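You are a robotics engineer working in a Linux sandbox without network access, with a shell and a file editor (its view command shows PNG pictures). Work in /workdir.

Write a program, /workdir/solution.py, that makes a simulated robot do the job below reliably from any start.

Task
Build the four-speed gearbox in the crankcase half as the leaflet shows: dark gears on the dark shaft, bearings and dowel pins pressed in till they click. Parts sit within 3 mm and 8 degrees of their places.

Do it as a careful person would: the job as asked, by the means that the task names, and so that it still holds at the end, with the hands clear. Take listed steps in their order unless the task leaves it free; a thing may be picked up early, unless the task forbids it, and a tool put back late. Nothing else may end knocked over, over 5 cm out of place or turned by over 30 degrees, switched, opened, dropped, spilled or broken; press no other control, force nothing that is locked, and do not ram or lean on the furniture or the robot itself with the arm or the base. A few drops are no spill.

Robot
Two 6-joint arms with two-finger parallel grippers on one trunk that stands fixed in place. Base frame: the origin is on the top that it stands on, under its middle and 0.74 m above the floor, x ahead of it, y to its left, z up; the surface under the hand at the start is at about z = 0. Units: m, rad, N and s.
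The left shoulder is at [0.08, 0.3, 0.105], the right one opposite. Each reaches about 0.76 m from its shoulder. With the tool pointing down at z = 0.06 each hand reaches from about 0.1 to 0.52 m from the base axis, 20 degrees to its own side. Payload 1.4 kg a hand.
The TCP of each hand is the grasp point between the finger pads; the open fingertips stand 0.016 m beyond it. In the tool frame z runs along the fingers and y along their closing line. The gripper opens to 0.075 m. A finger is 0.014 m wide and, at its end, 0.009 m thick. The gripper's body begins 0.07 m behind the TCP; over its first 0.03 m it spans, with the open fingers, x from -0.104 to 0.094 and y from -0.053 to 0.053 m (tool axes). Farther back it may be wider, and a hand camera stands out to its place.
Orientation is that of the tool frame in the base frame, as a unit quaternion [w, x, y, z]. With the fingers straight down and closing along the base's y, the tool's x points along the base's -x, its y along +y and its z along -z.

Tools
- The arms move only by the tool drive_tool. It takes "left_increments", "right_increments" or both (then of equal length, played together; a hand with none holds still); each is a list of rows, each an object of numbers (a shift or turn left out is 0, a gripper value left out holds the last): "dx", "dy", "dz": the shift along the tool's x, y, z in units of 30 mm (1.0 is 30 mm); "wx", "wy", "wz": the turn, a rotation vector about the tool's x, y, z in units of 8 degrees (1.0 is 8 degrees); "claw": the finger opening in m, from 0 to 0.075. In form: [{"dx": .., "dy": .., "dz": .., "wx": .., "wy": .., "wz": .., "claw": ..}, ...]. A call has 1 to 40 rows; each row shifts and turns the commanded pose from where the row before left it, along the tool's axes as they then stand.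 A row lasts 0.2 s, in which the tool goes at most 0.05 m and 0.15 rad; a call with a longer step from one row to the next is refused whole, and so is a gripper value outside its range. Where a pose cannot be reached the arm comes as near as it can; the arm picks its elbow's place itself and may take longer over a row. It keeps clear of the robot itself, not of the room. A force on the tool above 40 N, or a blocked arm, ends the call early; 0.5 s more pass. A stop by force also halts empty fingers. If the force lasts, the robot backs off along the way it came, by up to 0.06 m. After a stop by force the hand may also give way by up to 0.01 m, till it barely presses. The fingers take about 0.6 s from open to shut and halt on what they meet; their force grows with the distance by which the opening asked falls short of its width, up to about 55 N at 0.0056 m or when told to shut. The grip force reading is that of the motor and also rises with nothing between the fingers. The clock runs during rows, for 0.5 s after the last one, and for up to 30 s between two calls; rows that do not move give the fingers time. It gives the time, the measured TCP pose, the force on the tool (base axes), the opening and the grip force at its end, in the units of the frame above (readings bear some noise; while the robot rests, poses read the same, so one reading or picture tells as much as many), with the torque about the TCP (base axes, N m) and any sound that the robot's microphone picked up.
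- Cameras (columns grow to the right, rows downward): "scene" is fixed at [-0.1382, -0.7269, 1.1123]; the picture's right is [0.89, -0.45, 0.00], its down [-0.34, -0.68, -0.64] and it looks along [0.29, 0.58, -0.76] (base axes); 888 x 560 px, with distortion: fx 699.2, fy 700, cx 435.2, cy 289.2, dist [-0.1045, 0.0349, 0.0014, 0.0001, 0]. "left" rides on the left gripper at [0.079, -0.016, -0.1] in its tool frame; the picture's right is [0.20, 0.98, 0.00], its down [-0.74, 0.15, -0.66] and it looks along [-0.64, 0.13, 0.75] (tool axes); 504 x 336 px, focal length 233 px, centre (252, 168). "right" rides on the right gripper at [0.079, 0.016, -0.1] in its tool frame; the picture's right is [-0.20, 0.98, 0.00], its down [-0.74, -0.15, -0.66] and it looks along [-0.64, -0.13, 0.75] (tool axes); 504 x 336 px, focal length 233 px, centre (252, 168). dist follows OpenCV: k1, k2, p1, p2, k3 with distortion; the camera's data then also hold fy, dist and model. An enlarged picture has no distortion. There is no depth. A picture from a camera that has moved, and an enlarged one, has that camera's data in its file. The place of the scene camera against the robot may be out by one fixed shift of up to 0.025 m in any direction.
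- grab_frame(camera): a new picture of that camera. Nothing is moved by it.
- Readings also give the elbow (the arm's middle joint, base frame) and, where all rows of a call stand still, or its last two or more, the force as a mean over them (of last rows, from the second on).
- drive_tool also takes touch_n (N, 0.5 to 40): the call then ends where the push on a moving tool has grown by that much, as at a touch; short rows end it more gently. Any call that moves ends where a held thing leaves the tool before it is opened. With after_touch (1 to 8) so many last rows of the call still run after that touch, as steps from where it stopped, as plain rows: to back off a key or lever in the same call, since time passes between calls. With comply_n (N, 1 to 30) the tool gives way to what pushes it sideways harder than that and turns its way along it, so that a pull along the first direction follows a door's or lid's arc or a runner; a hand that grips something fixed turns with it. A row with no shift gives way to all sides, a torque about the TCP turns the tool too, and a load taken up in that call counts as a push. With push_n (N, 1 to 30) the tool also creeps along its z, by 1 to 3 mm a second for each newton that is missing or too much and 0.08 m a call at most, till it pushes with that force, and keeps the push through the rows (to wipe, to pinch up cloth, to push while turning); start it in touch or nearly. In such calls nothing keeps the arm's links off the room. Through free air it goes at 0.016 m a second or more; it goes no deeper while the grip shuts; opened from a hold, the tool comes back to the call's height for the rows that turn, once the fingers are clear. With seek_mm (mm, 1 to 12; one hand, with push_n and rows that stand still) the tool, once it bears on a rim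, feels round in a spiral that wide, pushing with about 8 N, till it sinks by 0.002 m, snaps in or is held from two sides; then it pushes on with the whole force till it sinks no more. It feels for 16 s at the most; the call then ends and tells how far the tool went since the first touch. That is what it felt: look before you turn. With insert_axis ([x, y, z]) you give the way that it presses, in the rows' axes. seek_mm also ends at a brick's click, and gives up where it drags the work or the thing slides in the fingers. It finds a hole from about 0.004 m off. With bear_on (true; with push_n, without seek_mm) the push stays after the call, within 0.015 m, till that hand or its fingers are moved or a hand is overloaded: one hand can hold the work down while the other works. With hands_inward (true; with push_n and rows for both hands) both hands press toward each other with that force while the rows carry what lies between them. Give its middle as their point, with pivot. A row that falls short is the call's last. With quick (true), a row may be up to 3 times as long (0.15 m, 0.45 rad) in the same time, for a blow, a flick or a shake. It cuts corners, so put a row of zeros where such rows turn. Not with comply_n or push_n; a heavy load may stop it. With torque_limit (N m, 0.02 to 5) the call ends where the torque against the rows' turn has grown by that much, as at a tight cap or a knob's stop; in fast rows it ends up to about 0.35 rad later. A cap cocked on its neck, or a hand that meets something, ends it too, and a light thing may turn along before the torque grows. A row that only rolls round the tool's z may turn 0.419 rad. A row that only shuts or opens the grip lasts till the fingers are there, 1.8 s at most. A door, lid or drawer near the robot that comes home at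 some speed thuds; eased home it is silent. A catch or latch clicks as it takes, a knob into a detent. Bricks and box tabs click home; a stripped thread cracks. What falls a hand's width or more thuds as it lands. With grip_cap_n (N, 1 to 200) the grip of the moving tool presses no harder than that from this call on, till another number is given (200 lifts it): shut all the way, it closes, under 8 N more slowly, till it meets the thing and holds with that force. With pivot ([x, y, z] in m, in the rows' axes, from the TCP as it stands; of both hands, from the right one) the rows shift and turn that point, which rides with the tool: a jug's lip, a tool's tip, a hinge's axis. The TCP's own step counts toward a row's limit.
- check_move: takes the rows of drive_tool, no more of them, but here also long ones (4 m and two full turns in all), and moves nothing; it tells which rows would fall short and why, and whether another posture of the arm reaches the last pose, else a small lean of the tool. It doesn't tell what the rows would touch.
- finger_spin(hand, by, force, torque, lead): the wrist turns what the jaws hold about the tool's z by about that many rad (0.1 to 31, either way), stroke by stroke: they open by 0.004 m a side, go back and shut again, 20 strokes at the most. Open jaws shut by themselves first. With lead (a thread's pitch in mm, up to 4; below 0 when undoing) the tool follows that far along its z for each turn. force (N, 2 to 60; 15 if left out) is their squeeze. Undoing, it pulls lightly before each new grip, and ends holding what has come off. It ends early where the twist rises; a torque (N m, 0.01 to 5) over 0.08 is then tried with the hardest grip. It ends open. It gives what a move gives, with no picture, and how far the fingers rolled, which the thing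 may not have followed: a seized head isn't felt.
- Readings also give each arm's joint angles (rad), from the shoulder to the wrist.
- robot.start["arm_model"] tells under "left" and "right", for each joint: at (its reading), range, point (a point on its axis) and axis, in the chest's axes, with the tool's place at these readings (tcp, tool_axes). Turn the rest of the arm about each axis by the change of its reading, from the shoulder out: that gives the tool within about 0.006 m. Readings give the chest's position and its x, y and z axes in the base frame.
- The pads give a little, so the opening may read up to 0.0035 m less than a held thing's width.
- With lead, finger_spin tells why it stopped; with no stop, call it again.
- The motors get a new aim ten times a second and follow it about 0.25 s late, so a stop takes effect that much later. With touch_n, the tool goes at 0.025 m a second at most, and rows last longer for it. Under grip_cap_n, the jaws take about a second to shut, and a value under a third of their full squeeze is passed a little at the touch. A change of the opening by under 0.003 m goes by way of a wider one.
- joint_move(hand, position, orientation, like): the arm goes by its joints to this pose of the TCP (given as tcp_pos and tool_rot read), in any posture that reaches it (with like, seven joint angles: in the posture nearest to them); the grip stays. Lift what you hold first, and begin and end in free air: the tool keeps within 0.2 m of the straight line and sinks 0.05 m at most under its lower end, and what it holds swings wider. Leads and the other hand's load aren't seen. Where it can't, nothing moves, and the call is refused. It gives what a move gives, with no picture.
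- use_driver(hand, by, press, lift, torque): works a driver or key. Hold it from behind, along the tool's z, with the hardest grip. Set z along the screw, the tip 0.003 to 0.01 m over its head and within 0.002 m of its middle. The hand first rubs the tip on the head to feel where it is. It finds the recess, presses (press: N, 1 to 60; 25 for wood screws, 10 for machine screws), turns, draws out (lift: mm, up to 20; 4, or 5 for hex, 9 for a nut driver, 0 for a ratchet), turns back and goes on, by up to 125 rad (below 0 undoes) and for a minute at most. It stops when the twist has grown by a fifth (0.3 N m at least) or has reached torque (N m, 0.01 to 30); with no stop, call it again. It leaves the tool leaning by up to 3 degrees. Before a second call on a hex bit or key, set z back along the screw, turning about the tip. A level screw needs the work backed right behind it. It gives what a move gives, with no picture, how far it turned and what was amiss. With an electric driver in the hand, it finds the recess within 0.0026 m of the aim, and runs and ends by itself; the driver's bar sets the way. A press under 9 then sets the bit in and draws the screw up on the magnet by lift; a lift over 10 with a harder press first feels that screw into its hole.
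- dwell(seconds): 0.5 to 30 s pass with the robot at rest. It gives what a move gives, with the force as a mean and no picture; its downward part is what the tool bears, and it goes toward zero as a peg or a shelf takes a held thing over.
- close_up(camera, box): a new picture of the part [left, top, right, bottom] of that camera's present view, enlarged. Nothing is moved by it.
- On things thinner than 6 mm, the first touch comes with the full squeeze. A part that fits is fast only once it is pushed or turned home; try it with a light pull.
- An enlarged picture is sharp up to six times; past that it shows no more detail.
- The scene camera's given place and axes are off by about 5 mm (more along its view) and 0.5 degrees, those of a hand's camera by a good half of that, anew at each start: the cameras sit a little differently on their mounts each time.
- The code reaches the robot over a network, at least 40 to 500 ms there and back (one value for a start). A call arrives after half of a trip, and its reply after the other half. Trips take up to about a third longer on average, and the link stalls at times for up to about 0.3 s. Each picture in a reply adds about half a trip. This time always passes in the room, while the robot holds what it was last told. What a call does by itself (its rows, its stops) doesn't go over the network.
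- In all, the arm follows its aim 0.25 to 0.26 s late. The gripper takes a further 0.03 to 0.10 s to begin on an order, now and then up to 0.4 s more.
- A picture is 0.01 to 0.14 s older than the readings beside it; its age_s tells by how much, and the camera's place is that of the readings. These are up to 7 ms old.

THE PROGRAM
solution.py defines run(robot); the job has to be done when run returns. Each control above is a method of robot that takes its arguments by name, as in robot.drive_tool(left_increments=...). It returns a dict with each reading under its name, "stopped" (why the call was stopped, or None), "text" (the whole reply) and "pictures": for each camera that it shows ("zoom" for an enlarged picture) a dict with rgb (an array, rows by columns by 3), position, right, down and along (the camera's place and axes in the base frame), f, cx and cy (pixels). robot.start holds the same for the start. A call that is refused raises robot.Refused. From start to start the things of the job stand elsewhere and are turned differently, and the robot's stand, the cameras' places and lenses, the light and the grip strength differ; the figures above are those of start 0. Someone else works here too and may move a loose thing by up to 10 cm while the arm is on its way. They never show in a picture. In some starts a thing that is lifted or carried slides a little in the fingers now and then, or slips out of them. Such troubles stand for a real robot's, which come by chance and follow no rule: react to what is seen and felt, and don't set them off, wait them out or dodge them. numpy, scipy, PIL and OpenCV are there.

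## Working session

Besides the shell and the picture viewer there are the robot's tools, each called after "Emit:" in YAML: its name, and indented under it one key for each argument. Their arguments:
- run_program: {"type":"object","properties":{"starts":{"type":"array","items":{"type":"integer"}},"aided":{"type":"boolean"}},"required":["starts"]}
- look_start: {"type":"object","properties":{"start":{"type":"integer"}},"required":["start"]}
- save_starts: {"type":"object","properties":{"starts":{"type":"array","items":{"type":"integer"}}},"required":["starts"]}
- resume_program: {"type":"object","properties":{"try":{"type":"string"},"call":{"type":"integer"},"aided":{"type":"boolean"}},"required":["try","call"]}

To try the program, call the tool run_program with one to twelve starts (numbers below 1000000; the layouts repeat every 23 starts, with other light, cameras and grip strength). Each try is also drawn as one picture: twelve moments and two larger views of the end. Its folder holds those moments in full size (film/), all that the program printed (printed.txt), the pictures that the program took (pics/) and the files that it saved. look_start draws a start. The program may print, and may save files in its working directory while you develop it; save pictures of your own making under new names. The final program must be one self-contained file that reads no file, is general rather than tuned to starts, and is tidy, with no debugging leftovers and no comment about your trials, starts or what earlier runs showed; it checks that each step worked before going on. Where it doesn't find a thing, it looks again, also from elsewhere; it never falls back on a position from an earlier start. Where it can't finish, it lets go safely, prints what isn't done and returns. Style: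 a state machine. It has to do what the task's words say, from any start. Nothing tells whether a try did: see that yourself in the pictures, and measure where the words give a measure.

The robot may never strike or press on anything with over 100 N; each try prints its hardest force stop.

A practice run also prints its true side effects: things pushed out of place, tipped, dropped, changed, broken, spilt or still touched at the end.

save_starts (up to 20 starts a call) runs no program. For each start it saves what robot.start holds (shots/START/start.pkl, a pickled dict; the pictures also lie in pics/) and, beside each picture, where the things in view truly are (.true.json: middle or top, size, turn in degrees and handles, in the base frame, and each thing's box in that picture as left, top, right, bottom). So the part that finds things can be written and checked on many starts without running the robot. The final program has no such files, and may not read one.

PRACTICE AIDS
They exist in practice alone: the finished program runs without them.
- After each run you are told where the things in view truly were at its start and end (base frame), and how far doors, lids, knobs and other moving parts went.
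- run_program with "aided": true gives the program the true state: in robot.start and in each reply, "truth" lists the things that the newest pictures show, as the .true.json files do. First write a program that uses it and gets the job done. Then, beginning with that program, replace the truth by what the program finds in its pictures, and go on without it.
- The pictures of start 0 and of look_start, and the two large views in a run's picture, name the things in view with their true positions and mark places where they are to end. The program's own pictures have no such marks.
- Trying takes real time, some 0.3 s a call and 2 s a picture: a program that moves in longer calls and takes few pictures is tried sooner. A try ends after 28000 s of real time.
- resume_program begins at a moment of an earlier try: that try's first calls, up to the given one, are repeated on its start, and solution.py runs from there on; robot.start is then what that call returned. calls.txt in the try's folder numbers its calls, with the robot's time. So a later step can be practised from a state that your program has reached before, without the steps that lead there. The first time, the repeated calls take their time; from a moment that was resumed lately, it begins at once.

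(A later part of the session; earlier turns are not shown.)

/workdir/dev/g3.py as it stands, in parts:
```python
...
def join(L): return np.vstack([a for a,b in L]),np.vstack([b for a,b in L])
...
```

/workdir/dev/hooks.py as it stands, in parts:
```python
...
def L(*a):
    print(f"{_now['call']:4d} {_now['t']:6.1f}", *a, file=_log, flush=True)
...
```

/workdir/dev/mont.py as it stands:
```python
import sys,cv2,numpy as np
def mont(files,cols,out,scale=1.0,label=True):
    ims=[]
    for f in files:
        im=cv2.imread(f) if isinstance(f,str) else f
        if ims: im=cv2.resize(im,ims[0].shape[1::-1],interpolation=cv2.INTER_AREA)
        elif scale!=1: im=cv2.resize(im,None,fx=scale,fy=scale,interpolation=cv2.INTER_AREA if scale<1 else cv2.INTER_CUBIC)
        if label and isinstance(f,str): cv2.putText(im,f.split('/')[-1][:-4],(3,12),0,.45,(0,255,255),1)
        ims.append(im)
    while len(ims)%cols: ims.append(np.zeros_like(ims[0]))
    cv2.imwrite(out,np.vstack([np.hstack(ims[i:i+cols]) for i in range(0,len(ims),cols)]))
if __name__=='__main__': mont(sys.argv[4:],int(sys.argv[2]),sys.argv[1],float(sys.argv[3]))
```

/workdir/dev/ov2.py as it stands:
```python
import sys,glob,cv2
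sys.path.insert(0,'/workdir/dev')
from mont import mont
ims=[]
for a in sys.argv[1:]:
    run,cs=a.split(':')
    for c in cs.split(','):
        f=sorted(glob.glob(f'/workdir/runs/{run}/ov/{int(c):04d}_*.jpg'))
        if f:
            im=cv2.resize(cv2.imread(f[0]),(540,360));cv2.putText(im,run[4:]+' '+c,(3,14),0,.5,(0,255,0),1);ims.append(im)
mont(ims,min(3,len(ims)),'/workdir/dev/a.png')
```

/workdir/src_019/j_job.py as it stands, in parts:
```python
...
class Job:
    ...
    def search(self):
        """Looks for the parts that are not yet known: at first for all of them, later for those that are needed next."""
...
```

View /workdir/dev/a.png

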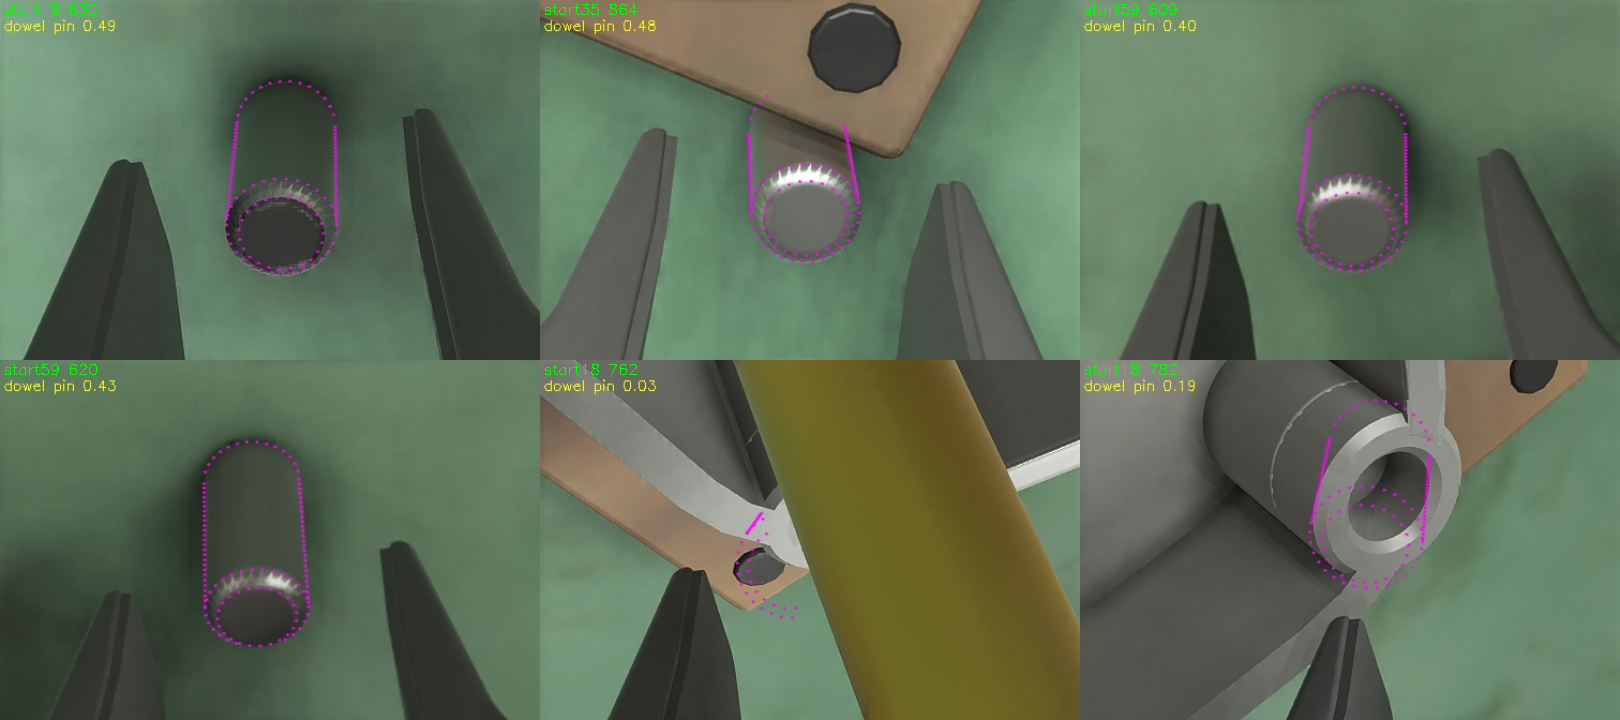

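```bash
cd /workdir; cat > dev/lowq.py <<'E'
import sys,re,glob
for f in sorted(glob.glob(f'/workdir/runs/{sys.argv[1]}_start*/log.txt')):
    st=''
    for l in open(f):
        m=re.match(r'\s*\d+\s+[\d.]+ ([A-Z_]+)',l)
        if m: st=m.group(1)
        m=re.search(r'fit (.*?) q([\d.]+) n(\d+)',l)
        if m and float(m.group(2))<float(sys.argv[2]) and (len(sys.argv)<4 or sys.argv[3] in l): print(f.split('/')[3][9:],st,l[:105].strip())
E
python3 dev/lowq.py 020 0.56 dowel | grep -v "^19 GRASP"; awk '$1>=632 && $1<=700' runs/020_start18/log.txt | cut -c1-190 | head -70
```

```text
14 CHECK 588 1110.0   fit dowel pin q0.53 n95 d [-0.4 -0.3  0.8] [-0.1  2.   0.6] at [ 352.8 -196.2   41.8] z [2.
17 CHECK 647 1328.2   fit dowel pin q0.51 n109 d [-0.6 -0.3  1.1] [-2.3  0.1 -0.8] at [307.1 189.4  42.1] z [2.
18 GRASP 632 1284.6   fit dowel pin q0.49 n120 d [-0.6 -0.2 -0.2] [-0.2  0.2  1.5] at [245.7 -47.9  -0.2] z [-0.3
18 CHECK 681 1365.3   fit dowel pin q0.44 n108 d [-1.5  0.1 -7.9] [-0.4  1.4 10.1] at [ 422.8 -457.1   33.1] z [-
18 CHECK 684 1371.1   fit dowel pin q0.45 n92 d [-1.2 -0.1 -9.4] [-2.6  0.4  0.3] at [ 423.1 -457.3   31.6] z [-2
18 CHECK 687 1377.0   fit dowel pin q0.37 n112 d [-1.   0.7 -9.4] [0.5 2.6 0.8] at [ 423.3 -456.5   31.6] z [-0.3
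18 GRASP 762 1800.3   fit dowel pin q0.03 n36 d [-1.  -2.1 -0.1] [-0.2  0.  -0. ] at [ 417.6 -456.6   53.7] z [-3
18 GRASP 782 1843.3   fit dowel pin q0.19 n119 d [ 3.4  3.  -1.9] [ 0.4  0.2 -7.6] at [ 425.  -448.2   53. ] z [-
18 APPROACH 791 1874.6   fit dowel pin q0.23 n118 d [17.7 -6.1 17. ] [  3.2  -1.1 -12.4] at [ 439.4 -457.2   71.9] z
19 CHECK 732 1443.3   fit dowel pin q0.53 n106 d [-0.8 -0.5  1.5] [0.5 2.  0. ] at [331.6 216.   42.5] z [1.6 1.3
20 CHECK 615 1194.2   fit dowel pin q0.54 n109 d [-0.6 -0.3  1. ] [-2.3  0.8  0.2] at [312.  202.8  42. ] z [2.
22 CHECK 644 1269.2   fit dowel pin q0.47 n97 d [ 0.9  1.8 -6.7] [ -0.   -0.7 -18.2] at [326.7 199.3  34.3] z [0.
22 CHECK 658 1290.8   fit dowel pin q0.47 n97 d [ 1.1  1.5 -6.9] [ 0.5 -0.2 -0.8] at [326.9 199.   34.1] z [-0.
22 CHECK 673 1312.8   fit dowel pin q0.45 n97 d [ 1.3  1.6 -6.8] [  0.5  -0.2 -15.9] at [327.  199.1  34.2] z [0.
22 GRASP 713 1389.2   fit dowel pin q0.53 n120 d [-1.5  1.4  0.2] [-0.3 -0.1 10.4] at [196.2  44.2   0.2] z [0.1
22 CHECK 754 1447.7   fit dowel pin q0.41 n91 d [-4.7  1.2 -4.1] [-0.4 -1.5  5.7] at [400.1  40.1  36.9] z [-0.7
22 CHECK 757 1454.3   fit dowel pin q0.50 n103 d [ 0.2 -0.9  6.9] [ 3.1  9.1 -3.1] at [405.1  38.   47.9] z [5.1
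22 CHECK 772 1480.2   fit dowel pin q0.53 n71 d [ -3.9   2.2 -15.3] [-0.8 -0.7  3.3] at [401.   41.2  25.7] z [-0
22 CHECK 792 1507.0   fit dowel pin q0.46 n86 d [-4.2  1.9 -8.8] [-0.1 -0.3 13.1] at [400.7  40.8  32.2] z [-0.1
35 CHECK 828 1656.4   fit dowel pin q0.47 n96 d [ 1.   1.7 -6.9] [ -0.4   0.3 -15.4] at [339.6 200.   34.1] z [-0
35 CHECK 842 1677.2   fit dowel pin q0.46 n97 d [ 1.1  1.8 -6.6] [-0.  -0.1 16.4] at [339.7 200.1  34.4] z [-0.
35 CHECK 856 1698.3   fit dowel pin q0.46 n96 d [ 0.9  1.6 -7. ] [ 0.7  0.1 23.3] at [339.4 199.9  34. ] z [ 0.7
35 APPROACH 859 1719.7   fit dowel pin q0.52 n107 d [-2.4 -2.5 -4.5] [-0.6 -1.7  8.3] at [291.7   9.5  -4.5] z [-1.7
35 GRASP 864 1723.6   fit dowel pin q0.48 n109 d [ 0.6  0.5 -0.4] [ 0.2  0.  -3.3] at [291.2  10.9  -0.4] z [ 0.
59 CHECK 602 1151.3   fit dowel pin q0.52 n97 d [ 0.2 -0.1 -0.2] [-0.6  2.8 -0.8] at [ 349.6 -224.9   40.8] z [2.
59 GRASP 609 1167.1   fit dowel pin q0.40 n119 d [ 1.   0.  -0.8] [-0.   0.2  1. ] at [ 392.5 -682.8   -0.8] z [0
59 GRASP 620 1190.9   fit dowel pin q0.43 n117 d [-0.5  0.7  0.6] [-0.1 -0.  -1.2] at [ 393.4 -683.6    0.6] z [-
59 GRASP 631 1215.8   fit dowel pin q0.53 n119 d [-2.6 -1.1  0.2] [ 0.1 -0.3 13.8] at [ 393.4 -682.3    0.2] z [-
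 632 1284.6   fit dowel pin q0.49 n120 d [-0.6 -0.2 -0.2] [-0.2  0.2  1.5] at [245.7 -47.9  -0.2] z [-0.3 -0. ]
 632 1284.6   EXC Unseen('the part between the fingers') ['grasp:2176']
 632 1284.6 RECOVER 
 636 1290.7 CHOOSE ('dowel pin', 'far pin')
 636 1290.7   plan right  cost 8.4 tilt -5.0 spin 12.0 from [246.3 -47.8] 
 636 1290.7 APPROACH 
 639 1298.2   fit dowel pin q0.78 n119 d [ 1.4 -0.9 -1. ] [ 1.  -1.  -0.8] at [247.7 -48.7  -1. ] z [ 1.4 -0.1]
 640 1298.2    
 640 1298.2 GRASP 
 641 1300.7   centre True 0 [-0.7  0.3] h -2.0
 643 1302.1   fit dowel pin q0.58 n119 d [-1.4 -0.1 -0.8] [ -0.3   0.2 -19.6] at [246.7 -48.6  -0.8] z [-0.4 -0. ]
 646 1306.6   centre True 3 [ 0.1 -0.7] h 0.3
 649 1309.6   fit dowel pin q0.76 n45 d [ 1.4 -0.4 -2.2] [  2.8  -1.  -11.1] at [249.5 -48.2  20.2] z [ 2.9 -0.2]
 649 1309.6   hold [-3.5 -0.2 32.5] [ 3.2 -1.3] w 8.4 
 649 1309.6 CARRY 
 649 1309.6   route 34 [ 26  29  29  29  29  29  29  29  31  48  56  80 129 135 141 120  83]
 651 1318.9   fit Case q0.86 n242 d [ 0.5 -0.4  0.3] [ 0.1  0.1 -0. ] at [ 375.3 -389.5    0.3] z [ 0.  -0.1]
 652 1318.9   fit dowel pin q0.68 n47 d [ 0.7  0.2 -1.4] [  0.6  -0.1 -20. ] at [ 424.8 -456.6   71.5] z [0.  0.1]
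 653 1322.1   hold [-4.2 -0.4 33.9] [ 2.7 -1.5] w 8.4 short 0.0 spin 35.4
 653 1322.1 ALIGN 
 653 1322.1   centre True 0 [-1.1  1.1] h -0.5
 654 1322.1   fit Case q0.89 n190 d [-0.1 -0.1  0.5] [0.2 0.5 0. ] at [ 374.7 -389.2    0.5] z [ 0.5 -0.2]
 655 1324.3   centre True 1 [0.1 0.3] h -1.5
 655 1324.3 ENTER 
 656 1326.4   lower [-1.   1.5 -6.6] aim -7.0 F [-1.4  0.3  0.8]
 656 1326.4   height 3.4
 656 1326.4 INSERT 
 657 1328.0   bear 10 [-1.4  1.2  9.4] [ 420.4 -456.5   76.2] False
 658 1329.7   bear 16 [ 0.5  1.1 15.6] [ 420.7 -455.4   75. ] False
 659 1331.3   bear 22 [ 1.9  0.4 22.2] [ 420.9 -454.5   73.6] False
 660 1332.9   bear 27 [ 1.1  0.1 25. ] [ 420.1 -453.6   70.1] False
 662 1335.2   height 1.9
 662 1335.2 RELEASE 
 665 1339.7 PRESS 
 667 1345.6   fit Case q0.84 n135 d [0.3 0.5 0.4] [ 0.5  1.4 -0.4] at [ 375.1 -388.5    0.4] z [ 1.4 -0.5]
 668 1348.1   contact line miss [-1.2  0.9 -0.7] F [-0.6 -0.5  0.3]
 670 1350.5   centre True 2 [-0.8  0.9] h -0.0
 671 1352.3   lower [-0.5  2.  -1.7] aim 0.0 F [-1.3 -0.4 -0.2]
 672 1354.0   bear 10 [0.1 0.  8.3] [ 426.2 -456.6   73.7] False
 673 1355.6   bear 16 [ 0.   1.  16.5] [ 424.  -454.6   72. ] False
 674 1357.2   bear 22 [ 1.5  0.  20.5] [ 423.6 -454.3   70.9] False
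 675 1358.8   bear 27 [ 0.5 -0.5 24.3] [ 423.  -452.6   68.7] False
 679 1365.3 CHECK 
 680 1365.3   fit Case q0.89 n151 d [-0.1  1.6 -0.7] [0.2 1.5 0.1] at [ 374.7 -387.5   -0.7] z [ 1.5 -0.2]
 681 1365.3   fit dowel pin q0.44 n108 d [-1.5  0.1 -7.9] [-0.4  1.4 10.1] at [ 422.8 -457.1   33.1] z [-0.9  1.2]
 683 1371.1   fit Case q0.91 n336 d [-0.3 -2.1  0.8] [-0.  -0.1 -0.1] at [ 374.5 -391.1    0.8] z [-0.1  0. ]
 684 1371.1   fit dowel pin q0.45 n92 d [-1.2 -0.1 -9.4] [-2.6  0.4  0.3] at [ 423.1 -457.3   31.6] z [-2.6 -0.4]
 686 1377.0   fit Case q0.83 n424 d [ 1.2  0.5 -0.1] [-0.1 -0.3  0.1] at [ 376.  -388.5   -0.1] z [-0.3  0.1]
 687 1377.0   fit dowel pin q0.37 n112 d [-1.   0.7 -9.4] [0.5 2.6 0.8] at [ 423.3 -456.5   31.6] z [-0.3  2.7]
 687 1377.0    
 687 1377.0 SEARCH 
 692 1382.2   detect 689 1 60s 
 695 1410.3   detect 694 1 53s 
```

```bash
cd /workdir/dev; python3 ov2.py 020_start18:652,681,684 020_start22:644,754,757,772 020_start35:828 020_start14:588; cd ..; ls runs/020_start22; grep -i -E "dowel" runs/020_start22/printed.txt runs/020_start22/calls.txt | head -5
```

```text
calls.txt
film
film.png
log.txt
ov
pics
printed.txt
rec.pkl
solution.py
state00.pkl
state01.pkl
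state02.pkl
state03.pkl
state04.pkl
state05.pkl
state06.pkl
state07.pkl
state08.pkl
state09.pkl
state10.pkl
state11.pkl
state12.pkl
state13.pkl
state14.pkl
state15.pkl
state16.pkl
state17.pkl
state18.pkl
state19.pkl
```

View /workdir/dev/a.png

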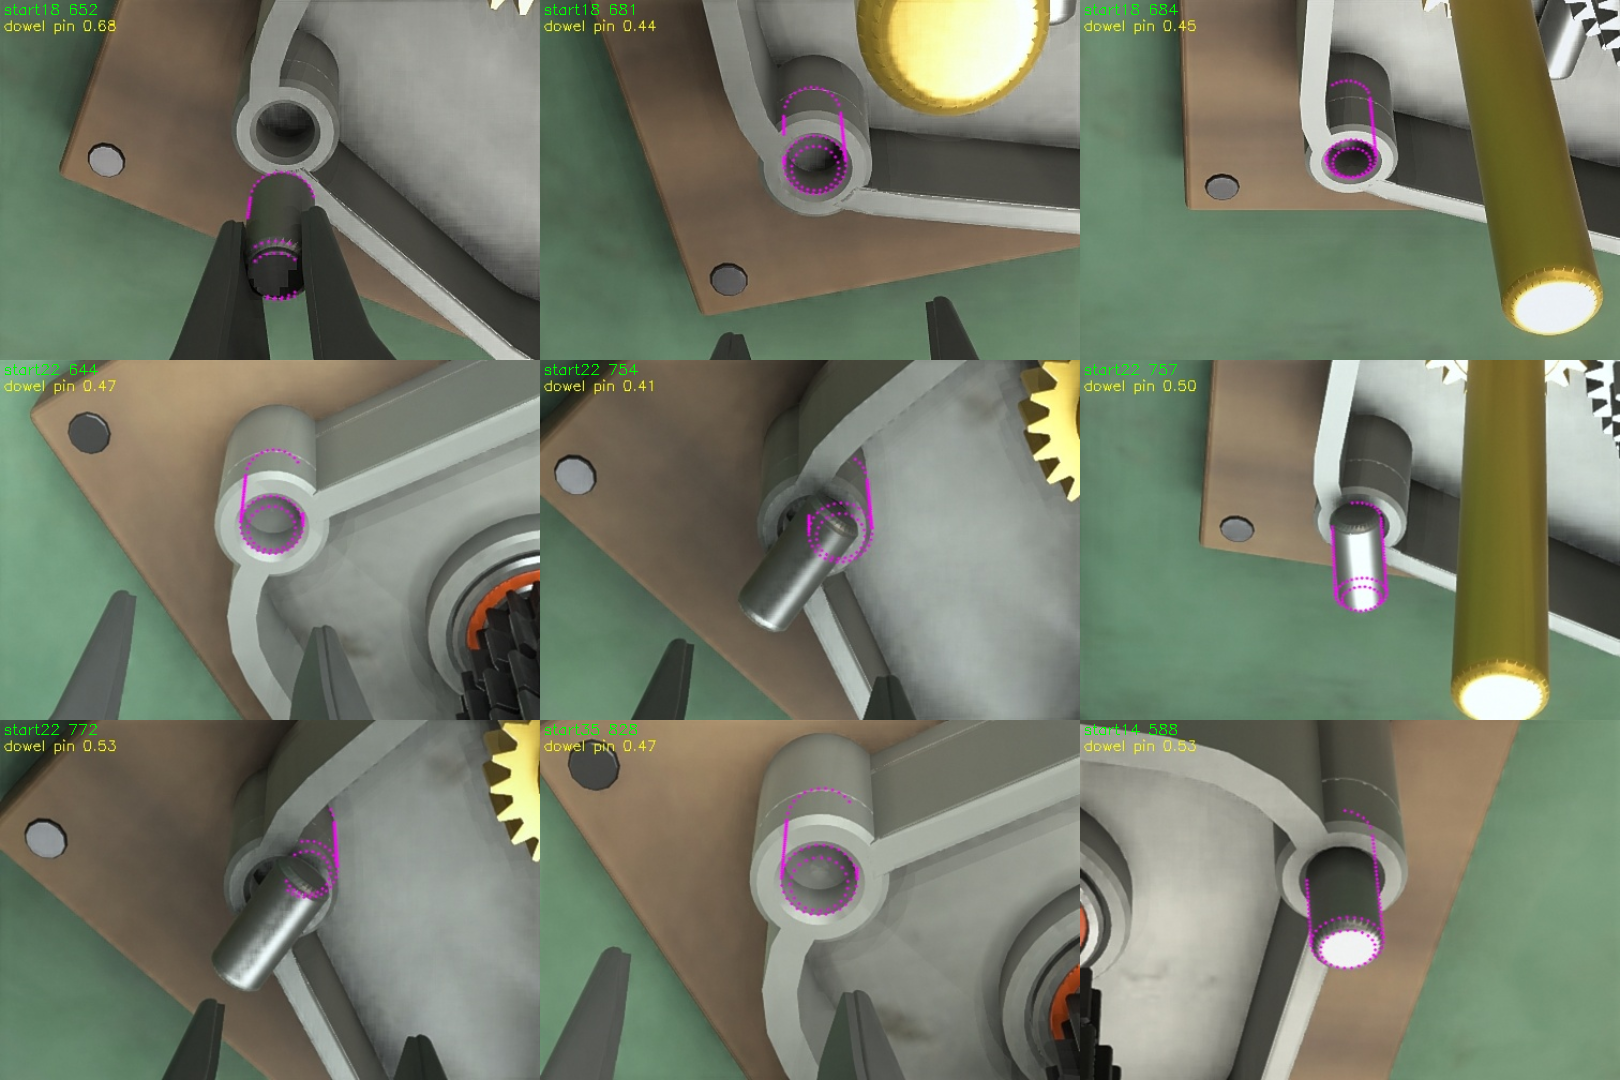

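```bash
cd /workdir; ls runs/020_start22/film | head -20; awk '$1>=606 && $1<=646' runs/020_start22/log.txt | cut -c1-170; echo; awk '$1>=795 && $1<=829' runs/020_start35/log.txt | cut -c1-170
```

```text
00_0s.png
01_16s.png
02_181s.png
03_228s.png
04_283s.png
05_358s.png
06_495s.png
07_624s.png
08_772s.png
09_959s.png
10_1331s.png
11_1522s.png
 607 1207.7   fit dowel pin q0.66 n113 d [ 0.  -0.9 -0.2] [-0.1  0.9 -3.2] at [196.7  45.1  -0.2] z [-0.3  0.9]
 608 1209.4   centre True 1 [-0.4 -0.5] h -0.2
 611 1212.6   fit dowel pin q0.82 n59 d [-1.   1.6  1.4] [ 0.4  0.8 22.5] at [195.1  48.8  23.8] z [0.1 0.6]
 611 1212.6   hold [ 5.6 -0.2 28.5] [-13.7  -0.2] w 8.6 
 611 1212.6 CARRY 
 611 1212.6   route 24 [ 29  29  29  29  38  43  57  72 102 122 121  83]
 613 1219.5   fit Case q0.84 n324 d [-0.1  2.9 -1.3] [0.2 0.3 0.3] at [355.  109.8  -1.3] z [ 0.3 -0.2]
 614 1219.5   fit dowel pin q0.80 n56 d [ 1.9  0.7 -2.3] [-0.1 -1.5 -2.6] at [327.5 195.5  69.1] z [1.3 0.7]
 614 1219.5   hold [ 4.2  0.1 31.3] [-15.1   0.1] w 8.6 short 0.6 spin 11.6
 614 1219.5 CARRY 
 616 1222.3   fit Case q0.86 n310 d [-0.8 -1.9  0.9] [-0.  -0.  -0.3] at [354.4 105.1   0.9] z [-0.  0.]
 617 1222.3   fit dowel pin q0.80 n55 d [ 1.   0.4 -1.3] [-0.1 -2.5 -0.3] at [327.  198.7  72.9] z [2.4 1.2]
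 618 1225.1   hold [ 3.6  0.3 32.8] [-17.4   0.4] w 8.6 short 0.0 spin 11.6
 618 1225.1 ALIGN 
 619 1226.2   centre True 1 [0.9 0.2] h 0.1
 620 1226.2   fit Case q0.85 n270 d [-0.1 -0.2  0.3] [ 0.1 -0.  -0.1] at [355.  106.7   0.3] z [-0.  -0.1]
 620 1226.2   centre True 0 [0.4 0.4] h -0.3
 620 1226.2 ENTER 
 621 1228.9   lower [-0.6 -1.1 -3.3] aim -7.0 F [-1.8  2.7  3.6]
 621 1228.9   height 6.7
 621 1228.9 INSERT 
 622 1230.3   bear 10 [-0.8 -0.3  9.8] [319.4 195.1  79. ] False
 623 1231.8   bear 16 [-0.8 -0.3 15.7] [319.1 195.3  78.4] False
 624 1233.3   bear 22 [-0.6  0.7 22.1] [317.4 194.6  76.4] False
 625 1234.7   bear 27 [ 0.  -0.8 24.1] [316.  195.2  72.7] False
 626 1235.8   height 6.9
 626 1235.8 RELEASE 
 629 1239.9 PRESS 
 632 1253.8   fit Case q0.78 n313 d [-2.  -0.9 -1. ] [-0.1  0.1 -0.1] at [353.2 106.   -1. ] z [0.1 0.1]
 633 1255.8   contact line miss [0.7 0.  0.8] F [-0.4 -0.3  0.6]
 633 1255.8   centre True 0 [-0.5 -0.5] h 0.8
 634 1257.7   lower [-0.4  0.8  1.3] aim 0.0 F [-0.6  0.6  0.2]
 635 1259.1   bear 10 [-0.8  0.   2.2] [321.3 202.5  67.4] False
 636 1260.6   bear 16 [ 0.6  0.7 14.2] [319.9 200.7  65.1] False
 637 1262.0   bear 22 [ 0.2 -0.9 20.8] [319.5 201.5  63.5] False
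 638 1263.5   bear 27 [ 0.5 -1.5 24.1] [318.3 201.7  59.8] False
 642 1269.2 CHECK 
 643 1269.2   fit Case q0.80 n361 d [0.7 2.2 0.4] [ 0.1 -0.2  0.3] at [355.9 109.1   0.4] z [-0.2 -0.1]
 644 1269.2   fit dowel pin q0.47 n97 d [ 0.9  1.8 -6.7] [ -0.   -0.7 -18.2] at [326.7 199.3  34.3] z [0.7 0.1]
 644 1269.2    
 644 1269.2 PRESS 
 646 1275.2   fit Case q0.79 n348 d [1.2 0.8 0.1] [ 0.1 -0.3  0.2] at [356.3 107.8   0.1] z [-0.3 -0.1]

 797 1607.2   fit dowel pin q0.88 n53 d [ 1.6  0.2 -2. ] [  1.6   1.8 -15.5] at [228.5 237.5  19.5] z [2.5 0.3]
 797 1607.2   hold [ 3.2  0.2 32.1] [-16.1   0.4] w 8.5 
 797 1607.2 CARRY 
 797 1607.2   route 13 [ 28  29  33  48  55  79  80  95 116 124 101  83  73]
 799 1611.7   fit Case q0.85 n242 d [ 1.2  1.5 -0.4] [ 0.  -0.1  0.2] at [369.3 109.3  -0.4] z [-0.1 -0. ]
 800 1611.7   fit dowel pin q0.88 n53 d [ 0.5  0.3 -0.7] [0.3 0.6 1.2] at [338.1 197.8  71.1] z [1.  0.4]
 801 1614.0   hold [ 2.8  0.3 32.9] [-16.7   0.5] w 8.5 short 0.0 spin 23.7
 801 1614.0 ALIGN 
 801 1614.0   centre True 0 [-0.5 -0.1] h -0.8
 802 1614.0   fit Case q0.86 n217 d [-0.4 -1.2  0.4] [-0.1 -0.1 -0.2] at [367.7 106.6   0.4] z [-0.1  0.1]
 803 1615.6   centre True 1 [-0.2  0.2] h -1.0
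 803 1615.6 ENTER 
 804 1617.4   lower [-1.1 -0.  -3.5] aim -7.0 F [-1.   1.1  2.2]
 804 1617.4   height 6.5
 804 1617.4 INSERT 
 805 1618.8   bear 10 [-0.8  0.5 11.4] [332.3 195.7  79.1] False
 806 1620.2   bear 16 [-0.6 -0.2 15.3] [331.7 195.4  78.3] False
 807 1621.6   bear 22 [ 0.5 -1.8 21.1] [330.5 195.7  76.9] False
 808 1623.0   bear 27 [-1.2  0.8 24.3] [330.  194.2  73.6] False
 810 1624.8   height 6.9
 810 1624.8 RELEASE 
 813 1628.3 PRESS 
 816 1641.6   fit Case q0.78 n312 d [-2.  -0.8 -0.5] [-0.2 -0.1 -0.2] at [366.1 107.   -0.5] z [-0.1  0.2]
 817 1643.6   contact line miss [-0.1 -0.5 -0.1] F [-1.   0.4  0.4]
 817 1643.6   centre True 0 [-0.8  0.4] h -0.1
 818 1645.2   lower [-1.   1.   0.5] aim 0.0 F [-1.9  0.1  0.9]
 819 1646.6   bear 10 [ 1.2 -1.   5.1] [332.2 202.1  67.2] False
 820 1648.0   bear 16 [-0.3  0.7 12.9] [331.8 201.1  66. ] False
 821 1649.4   bear 22 [ 0.2 -0.1 22.2] [331.2 201.2  64.8] False
 822 1650.8   bear 27 [ 1.2  0.  24.3] [329.5 201.8  61.3] False
 826 1656.4 CHECK 
 827 1656.4   fit Case q0.80 n345 d [0.  0.8 0.3] [ 0.  -0.2  0.1] at [368.1 108.6   0.3] z [-0.2 -0. ]
 828 1656.4   fit dowel pin q0.47 n96 d [ 1.   1.7 -6.9] [ -0.4   0.3 -15.4] at [339.6 200.   34.1] z [-0.1  0.5]
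 828 1656.4    
 828 1656.4 PRESS 
```

```bash
cd /workdir; cat > dev/pins.py <<'E'
import sys,re,glob
for f in sorted(glob.glob(f'/workdir/runs/{sys.argv[1]}_start*/log.txt')):
    on=False;out=''
    for l in open(f):
        if 'CHOOSE (' in l:
            if out: print(out)
            on=sys.argv[2] in l; out=f.split('/')[3][4:]+' '+l[:5]+re.search(r"', '(\w+)",l).group(1) if on else ''
        if 'INSPECT' in l and on: print(out); out=''; on=False
        if not on: continue
        if m:=re.search(r'plan (\w+).*tilt (\S+)',l): out+=f' {m.group(1)[0]} t{m.group(2)}'
        if m:=re.search(r'hold \[(.*?)\] \[(.*?)\] w (\S+)',l): v=m.group(1).split(); out+=f' H({v[0]},{v[2]},{m.group(2).split()[0]})'
        if m:=re.search(r'lower \[(.*?)\].*F \[(.*?)\]',l): out+=f' L[{" ".join(m.group(1).split())}|{m.group(2).split()[2]}]'
        if m:=re.search(r'height (\S+)',l): out+=f' h{m.group(1)}'
        if m:=re.search(r'bear (\d+).*(True|False)',l): out+=f' b{m.group(1)}{"!" if m.group(2)=="True" else ""}'
        if re.search(r' PRESS',l): out+=' PRESS'
        if 'EXC' in l: out+=' EXC'
    if out: print(out)
E
python3 dev/pins.py 020 dowel | grep " L\[" | cut -c1-230
```

```text
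start14  553 near r t25.0 H(12.7,27.2,-23.4) H(11.5,30.,-25.) H(11.5,29.7,-24.4) L[-0.2 0.8 -6.7|-0.2] h3.3 b10! h0.7
start14  588 far r t34.0 H(11.7,31.2,-32.3) H(12.5,30.1,-32.1) L[-0.8 -0.2 -1.4|2.9] L[-1. -0.9 -1.8|4.5] L[0.2 -1.7 7.2|-0.1] h17.2 L[-0.1 0.1 -1.6|3.2] L[-0.3 0.2 -2.|5.2] L[1.1 -0.1 6.5|-0.7] h16.5 L[-1.7 0.5 -7.|0.2] h3.0 b10!
start16  662 near r t15.0 H(4.4,29.4,-13.7) H(2.8,32.9,-16.2) H(2.5,33.6,-17.1) L[-1.1 -0.3 -2.5|4.7] h7.5 b10 b16 b22 b27 h-2.1 PRESS L[0.1 1.5 0.7|0.6] b10!
start16  703 far r t5.0 H(2.2,28.5,-5.) H(2.6,27.3,-3.6) L[-0.5 -0.2 -7.4|0.1] h2.6 b10! h1.8
start17  623 near l t10.0 H(3.8,29.5,-9.) H(3.,31.2,-11.5) L[-0.1 0.5 -7.|-0.2] h3.0 b10! h0.5
start17  647 far r t25.0 H(8.,30.3,-24.3) H(8.,30.5,-25.3) L[-0.2 0.9 -3.5|0.3] h6.5 b10! h-0.3
start18  568 near r t15.0 H(4.,30.4,-13.6) H(2.4,33.6,-15.9) H(2.1,34.3,-16.9) L[0.7 0.3 -7.6|0.2] h2.4 b10! h-1.3
start18  636 far r t-5.0 H(-3.5,32.5,3.2) H(-4.2,33.9,2.7) L[-1. 1.5 -6.6|0.8] h3.4 b10 b16 b22 b27 h1.9 PRESS L[-0.5 2. -1.7|-0.2] b10 b16 b22 b27
start19  694 near l t15.0 H(5.8,27.2,-12.7) H(5.8,27.5,-14.2) L[0.6 -0. -1.8|5.3] L[1.7 -0.7 5.7|-1.4] h15.7 L[-0.8 -0.4 -8.3|0.7] h1.7 b10! h1.3
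start20  588 near l t15.0 H(4.8,29.3,-13.1) H(4.6,29.6,-14.3) L[-0.1 1. -6.9|-0.2] h3.1 b10! h1.5
start20  615 far r t20.0 H(7.3,28.2,-18.4) H(6.1,30.6,-20.1) L[-0.3 0.7 -6.5|-0.6] h3.5 h3.5 PRESS L[-0.7 -0.3 -0.|0.4]
start21  716 near l t15.0 H(6.8,28.1,-13.4) H(6.4,29.2,-15.3) L[-0.2 -0.2 -8.|1.1] h2.0 b10! h1.0
start21  811 far r t20.0 H(6.2,32.6,-21.1) H(6.1,32.8,-21.1) L[-1.2 -1.1 -3.2|3.7] h6.8 b10 b16! h-2.4
start22  599 near l t15.0 H(5.6,28.5,-13.7) H(4.2,31.3,-15.1) H(3.6,32.8,-17.4) L[-0.6 -1.1 -3.3|3.6] h6.7 b10 b16 b22 b27 h6.9 PRESS L[-0.4 0.8 1.3|0.2] b10 b16 b22 b27 PRESS L[-0.9 0.3 -1.2|0.5] b10 b16 b22 b27 PRESS L[-0.6 -0. 
start22  706 far l t-5.0 H(-2.2,31.4,4.) H(-3.,33.4,2.3) L[-1.6 0.8 -5.2|-0.9] h4.8 b10 b16 b22 b27 h5.0 PRESS L[-1.1 1.4 -1.3|-1.4] b10 b16 b22 b27 PRESS L[-0.5 1.4 -1.6|-0.9] b10 b16 b22 b27 PRESS L[0.2 -0.1 0.5|0.5] b10 b16 b22
start35  786 near l t15.0 H(3.2,32.1,-16.1) H(2.8,32.9,-16.7) L[-1.1 -0. -3.5|2.2] h6.5 b10 b16 b22 b27 h6.9 PRESS L[-1. 1. 0.5|0.9] b10 b16 b22 b27 PRESS L[-0.9 -0.3 1.1|-0.3] b10 b16 b22 b27 PRESS L[-0.2 -0.4 1.2|-0.1] b10 b16 b
start35  868 far r t25.0 H(7.,30.9,-25.) H(6.5,31.6,-24.6) L[-1. 0.7 -3.2|1.3] h6.8 b10! h-0.1
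start59  573 near r t15.0 H(5.2,27.7,-13.2) H(4.6,29.2,-16.1) L[-0. 0.8 -7.6|0.9] h2.4 b10! h0.3
start59  624 far r t-5.0 H(-3.,29.9,6.9) H(-3.2,30.5,6.2) L[-0.8 0.6 -3.1|1.9] h6.9 b10! h-0.9
```

```bash
cd /workdir/dev; python3 ov2.py 020_start22:607,611,617 020_start35:797,800 020_start18:649; grep -E "fit dowel" ../runs/020_start22/log.txt | head -4 | cut -c1-150; cat st.py | head -60
```

```text
 578 1132.2   fit dowel pin q0.69 n115 d [1.4 1.7 2.9] [-0.4  0.7  1.3] at [ 568.1 -251.7    2.9] z [0.8 0.2]
 582 1135.6   fit dowel pin q0.57 n111 d [-0.   0.3  0.3] [-0.4 -0.1  9.2] at [ 567.4 -252.2    0.3] z [-0.   0.4]
 592 1146.7   fit dowel pin q0.78 n74 d [0.3 0.3 0.4] [-1.5  0.6 20.5] at [ 571.9 -252.1   31.5] z [-2.4  1.3]
 594 1154.3   fit dowel pin q0.91 n73 d [ 1.2  2.7 -3.5] [ 0.8  3.4 -5.2] at [198.6  48.4  20.5] z [1.1 2.7]
from common import *
def load_state(run,n,start=None):
    st=int(run.split('start')[1])%23 if start is None else start
    class R: start=pickle.load(open(f'/workdir/shots/{st if st<12 else 0}/start.pkl','rb'))
    job=Job(R());d=pickle.load(open(f'/workdir/runs/{run}/state{n:02d}.pkl','rb'))
    for a,s in zip(job.hands,d['arms']):
        c=a.calibration;c.values,c.covariance,c.learnt_at,a.mount=s['values'],s['covariance'],s['learnt_at'],s['mount']
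    b=job.bench;b.case,b.card,b.holder=d['case'],d['card'],d['holder'];b.loose=[Part(*p) for p in d['loose']];b.built=[Part(*p) for p in d['built']]
    job.steps=job.steps[n:];job.lookout.whole.pose=d['scene'];return job

def pic_of(run,call):
    calls=[l.split() for l in open(f'/workdir/runs/{run}/calls.txt') if l.strip()]
    shots=[int(c[0]) for c in calls if c[-1] in('close_up','grab_frame')]
    files=sorted((f[:-4] for f in glob.glob(f'/workdir/runs/{run}/pics/*.png') if not f.split('/')[-1].startswith('000')),key=lambda f:int(f.split('/')[-1].split('_')[0]))
    return files[shots.index(call)]
def hand_view(job,run,call,arm,opening=None):
    """the view of that call, in the bench frame by the state's calibration"""
    v=loadv(pic_of(run,call));a=next(x for x in job.hands if x.name==arm);job.hand=a
    d=pickle.load(open(f'/workdir/runs/{run}/state00.pkl','rb'))['arms'][job.hands.index(a)]
    a.joints=solve(a.side,v.pose@inverse(d['stated']));v.pose=a.tool@a.mount
    if opening is not None: a.opening=opening;v.blockers=[(Fingers(opening),a.tool)]
    return v
def arm_at(run,call):
    return [r[1] for r in pickle.load(open(f'/workdir/runs/{run}/rec.pkl','rb')) if r[0]<=call][-1]
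def state_after(run,call):
    ns=[(int(f[-6:-4]),pickle.load(open(f,'rb'))['call']) for f in sorted(glob.glob(f'/workdir/runs/{run}/state*.pkl'))]
    return next((n for n,c in ns if c>=call),ns[-1][0])
```

View /workdir/dev/a.png

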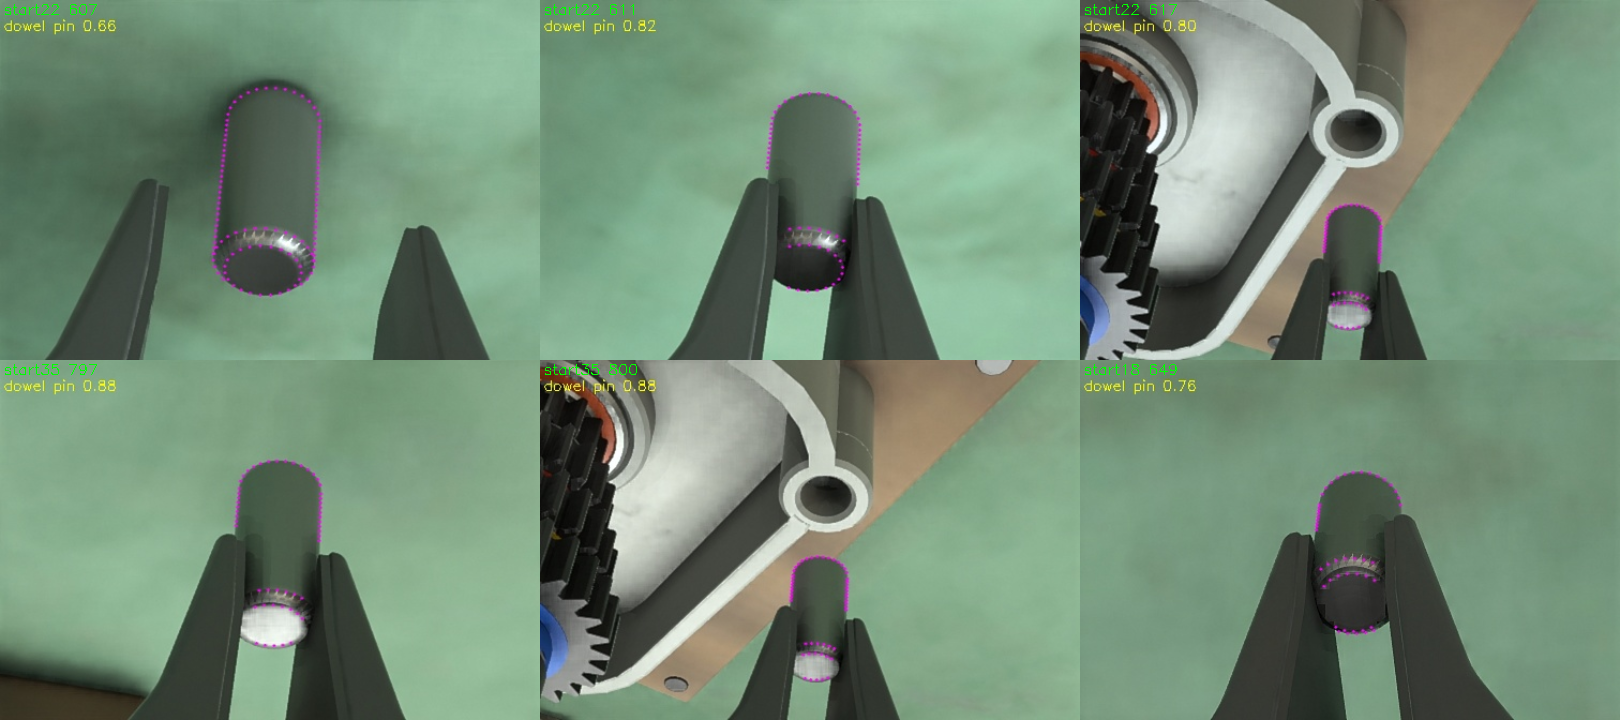

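```bash
cd /workdir; cat > dev/holds.py <<'E'
import sys,re,glob,numpy as np,collections
np.set_printoptions(precision=1,suppress=True)
D=collections.defaultdict(list);big=[]
for f in sorted(glob.glob('/workdir/runs/0[12][0-9]_start*/log.txt')):
    if int(f.split('/')[3][:3])<int(sys.argv[1]): continue
    prev=None
    for l in open(f):
        if m:=re.search(r"CHOOSE \('(.*?)'",l): kind=m.group(1);prev=None
        if m:=re.search(r'hold \[(.*?)\] \[(.*?)\] w (\S+)',l):
            v=np.array(m.group(1).split()+m.group(2).split(),float)
            if prev is not None:
                d=v-prev;D[kind].append(d)
                if np.linalg.norm(d[:3])>3.5 or abs(d[3])>4: big.append((f.split('/')[3],l[:5],kind,prev,d))
            prev=v
for k,v in D.items():
    v=np.array(v);print(f'{k:20s}',len(v),'med',np.median(v,0),'mad',1.48*np.median(abs(v-np.median(v,0)),0))
for b in big: print(*b)
E
python3 dev/holds.py 13
```

```text
bearing              79 med [0. 0. 0. 0. 0.] mad [0.1 0.  0.1 0.1 0.1]
main shaft           35 med [ 0.  -0.1 -0.1 -0.1  0.1] mad [0.3 0.3 0.4 0.3 0.3]
counter shaft        35 med [0.  0.1 0.1 0.  0. ] mad [0.3 0.3 0.6 0.6 0.1]
white bright gear    32 med [ 0.3  0.  -0.3 -0.1  0.1] mad [0.1 0.  0.1 0.3 0.4]
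kick shaft           33 med [ 0.  -0.1  0.1 -0.1  0. ] mad [0.3 0.3 0.4 0.3 0.3]
red dark gear        31 med [ 0.1 -0.1  0.  -0.2  0.1] mad [0.3 0.1 0.3 0.6 0.3]
red bright gear      30 med [ 0.1 -0.1 -0.1 -0.1  0.1] mad [0.1 0.1 0.3 0.1 0.1]
yellow dark gear     30 med [ 0.1  0.  -0.  -0.   0. ] mad [0.3 0.1 0.2 0.2 0.1]
yellow bright gear   31 med [ 0.3  0.  -0.3 -0.3  0.1] mad [0.3 0.  0.3 0.3 0.1]
blue dark gear       27 med [0.1 0.  0.  0.  0. ] mad [0.1 0.  0.1 0.1 0.1]
blue bright gear     30 med [ 0.3  0.  -0.3 -0.4  0. ] mad [0.1 0.1 0.3 0.3 0.1]
spacer ring          56 med [0.  0.  0.1 0.  0.1] mad [0.1 0.  0.1 0.1 0.1]
bronze bush          72 med [0. 0. 0. 0. 0.] mad [0.1 0.  0.1 0.1 0.2]
shift drum           26 med [ 0.1 -0.1 -0.2  0.2  0.1] mad [0.1 0.2 0.4 0.3 0.2]
dowel pin            66 med [-0.4 -0.1  1.  -1.1 -0.1] mad [0.6 0.1 1.3 1.  0.6]
014_start1  628  blue dark gear [-0.7  0.1 18.5 -4.4 -0.8] [ 0.4 -0.1  4.4 -0.4  0.9]
014_start1 1025  dowel pin [  6.   -0.   29.1 -17.6   0.3] [ 0.7  0.7  3.3 -6.7 -0.6]
014_start3  626  dowel pin [ 3.1  0.3 27.3 -7.2 -0.1] [-2.4 -0.6  4.7 -3.3  0.4]
014_start4  394  red dark gear [  2.1   0.1  19.8 -14.5  -0.3] [ 0.4 -0.1  3.6 -1.   0.1]
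014_start4  551  blue bright gear [  2.4   0.   20.  -14.9  -0.3] [ 1.7 -0.1  3.8 -1.   0.6]
015_start7  536  dowel pin [  5.7   0.2  28.1 -13.1   0.4] [-1.9 -0.5  3.8 -2.9 -0.4]
018_start36  647  dowel pin [  6.2   0.   29.1 -14.    0.4] [-1.4 -0.4  3.2 -2.6 -0.3]
020_start16  677  dowel pin [  4.4   0.3  29.4 -13.7   0.2] [-1.6 -0.5  3.5 -2.5 -0.1]
020_start18  583  dowel pin [  4.   -0.1  30.4 -13.6   1.4] [-1.6 -0.4  3.2 -2.3  0. ]
020_start20  541  bronze bush [  5.2  -0.1  20.9 -28.5   0.1] [ 2.6 -0.2  3.4 -0.5  0.3]
020_start21  507  blue bright gear [  1.2   0.   20.4 -14.5   0.4] [ 1.7 -0.2  3.9 -0.9  0.1]
020_start28  347  yellow dark gear [  1.8  -0.   19.2 -14.1   0.2] [ 1.6 -0.2  3.4 -0.9  0. ]
```

```bash
cd /workdir; cat > dev/dz.py <<'E'
import sys,re,glob,numpy as np,collections
np.set_printoptions(precision=1,suppress=True)
D=collections.defaultdict(list)
for f in sorted(glob.glob('/workdir/runs/0[12][0-9]_start*/log.txt')):
    if int(f.split('/')[3][:3])<int(sys.argv[1]): continue
    st='';k=0
    for l in open(f):
        m=re.match(r'\s*\d+\s+[\d.]+ ([A-Z_]+)',l)
        if m: st=m.group(1);k=0
        m=re.search(r'fit (.*?) q([\d.]+) n(\d+) d \[(.*?)\] \[(.*?)\]',l)
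        if m and m.group(1)!='Case' and float(m.group(2))>0.4:
            D[st,k,m.group(1)].append(np.array((m.group(4)+' '+m.group(5)).split(),float)[:5]);k+=1
for key in [('APPROACH',0),('GRASP',0),('GRASP',1)]:
  for kind in ['bearing','blue dark gear','spacer ring','bronze bush','shift drum','dowel pin']:
    v=np.array(D[(*key,kind)]);print(key,f'{kind:16s}',len(v),'med',np.median(v,0),'mad',1.48*np.median(abs(v-np.median(v,0)),0),'max z',abs(v[:,2]).max())
E
python3 dev/dz.py 13
```

```text
('APPROACH', 0) bearing          92 med [-0.3 -0.9  1.2  0.   0.1] mad [1.6 2.8 1.5 0.4 0.3] max z 8.7
('APPROACH', 0) blue dark gear   31 med [-0.3  1.1  0.6  0.1  0.2] mad [0.6 1.2 0.9 0.1 0.1] max z 2.4
('APPROACH', 0) spacer ring      63 med [ 0.4 -0.4  0.3  0.1  0. ] mad [1.3 1.6 0.7 0.1 0.1] max z 20.7
('APPROACH', 0) bronze bush      57 med [ 0.2 -0.1  0.3  0.1  0. ] mad [1.5 1.5 0.6 0.1 0.1] max z 2.2
('APPROACH', 0) shift drum       30 med [ 0.2 -1.3 -0.9  0.1  0. ] mad [1.1 1.  0.7 0.3 0.3] max z 4.0
('APPROACH', 0) dowel pin        72 med [ 0.6 -0.1 -0.6  0.4  0.6] mad [1.9 1.4 2.3 1.1 1. ] max z 14.6
('GRASP', 0) bearing          90 med [-0.1  0.   0.2  0.   0.1] mad [0.6 0.4 0.3 0.1 0.1] max z 3.0
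('GRASP', 0) blue dark gear   27 med [ 0.1 -0.2  0.   0.   0.2] mad [0.1 0.6 0.1 0.1 0.1] max z 2.1
('GRASP', 0) spacer ring      56 med [-0.1  0.2  0.1  0.   0. ] mad [0.6 0.4 0.3 0.1 0.1] max z 4.6
('GRASP', 0) bronze bush      57 med [0.  0.2 0.1 0.1 0. ] mad [0.4 0.4 0.3 0.1 0.1] max z 2.2
('GRASP', 0) shift drum       30 med [-0.2  0.2  0.  -0.1 -0.2] mad [0.4 0.5 0.3 0.1 0.1] max z 1.8
('GRASP', 0) dowel pin        59 med [-0.6  0.  -0.1 -0.2  0. ] mad [1.  1.  0.6 0.3 0.3] max z 1.5
('GRASP', 1) bearing          88 med [0.1 0.  0.4 0.  0.1] mad [0.6 0.7 0.4 0.3 0.3] max z 6.0
('GRASP', 1) blue dark gear   26 med [-0.1 -0.1  0.5  0.2  0.2] mad [0.6 0.6 0.4 0.1 0.2] max z 1.5
('GRASP', 1) spacer ring      54 med [ 0.4 -0.2  0.2  0.1  0. ] mad [0.7 0.4 0.4 0.1 0.1] max z 2.0
('GRASP', 1) bronze bush      56 med [ 0.2 -0.1  0.3 -0.1  0. ] mad [0.6 0.5 0.6 0.3 0.1] max z 2.2
('GRASP', 1) shift drum       30 med [ 0.2 -0.1  0.1 -0.1 -0.1] mad [0.4 1.  0.4 0.3 0.3] max z 12.5
('GRASP', 1) dowel pin        53 med [-0.4  0.2  0.6 -0.3 -0.3] mad [0.9 0.9 1.6 1.  0.9] max z 5.3
```

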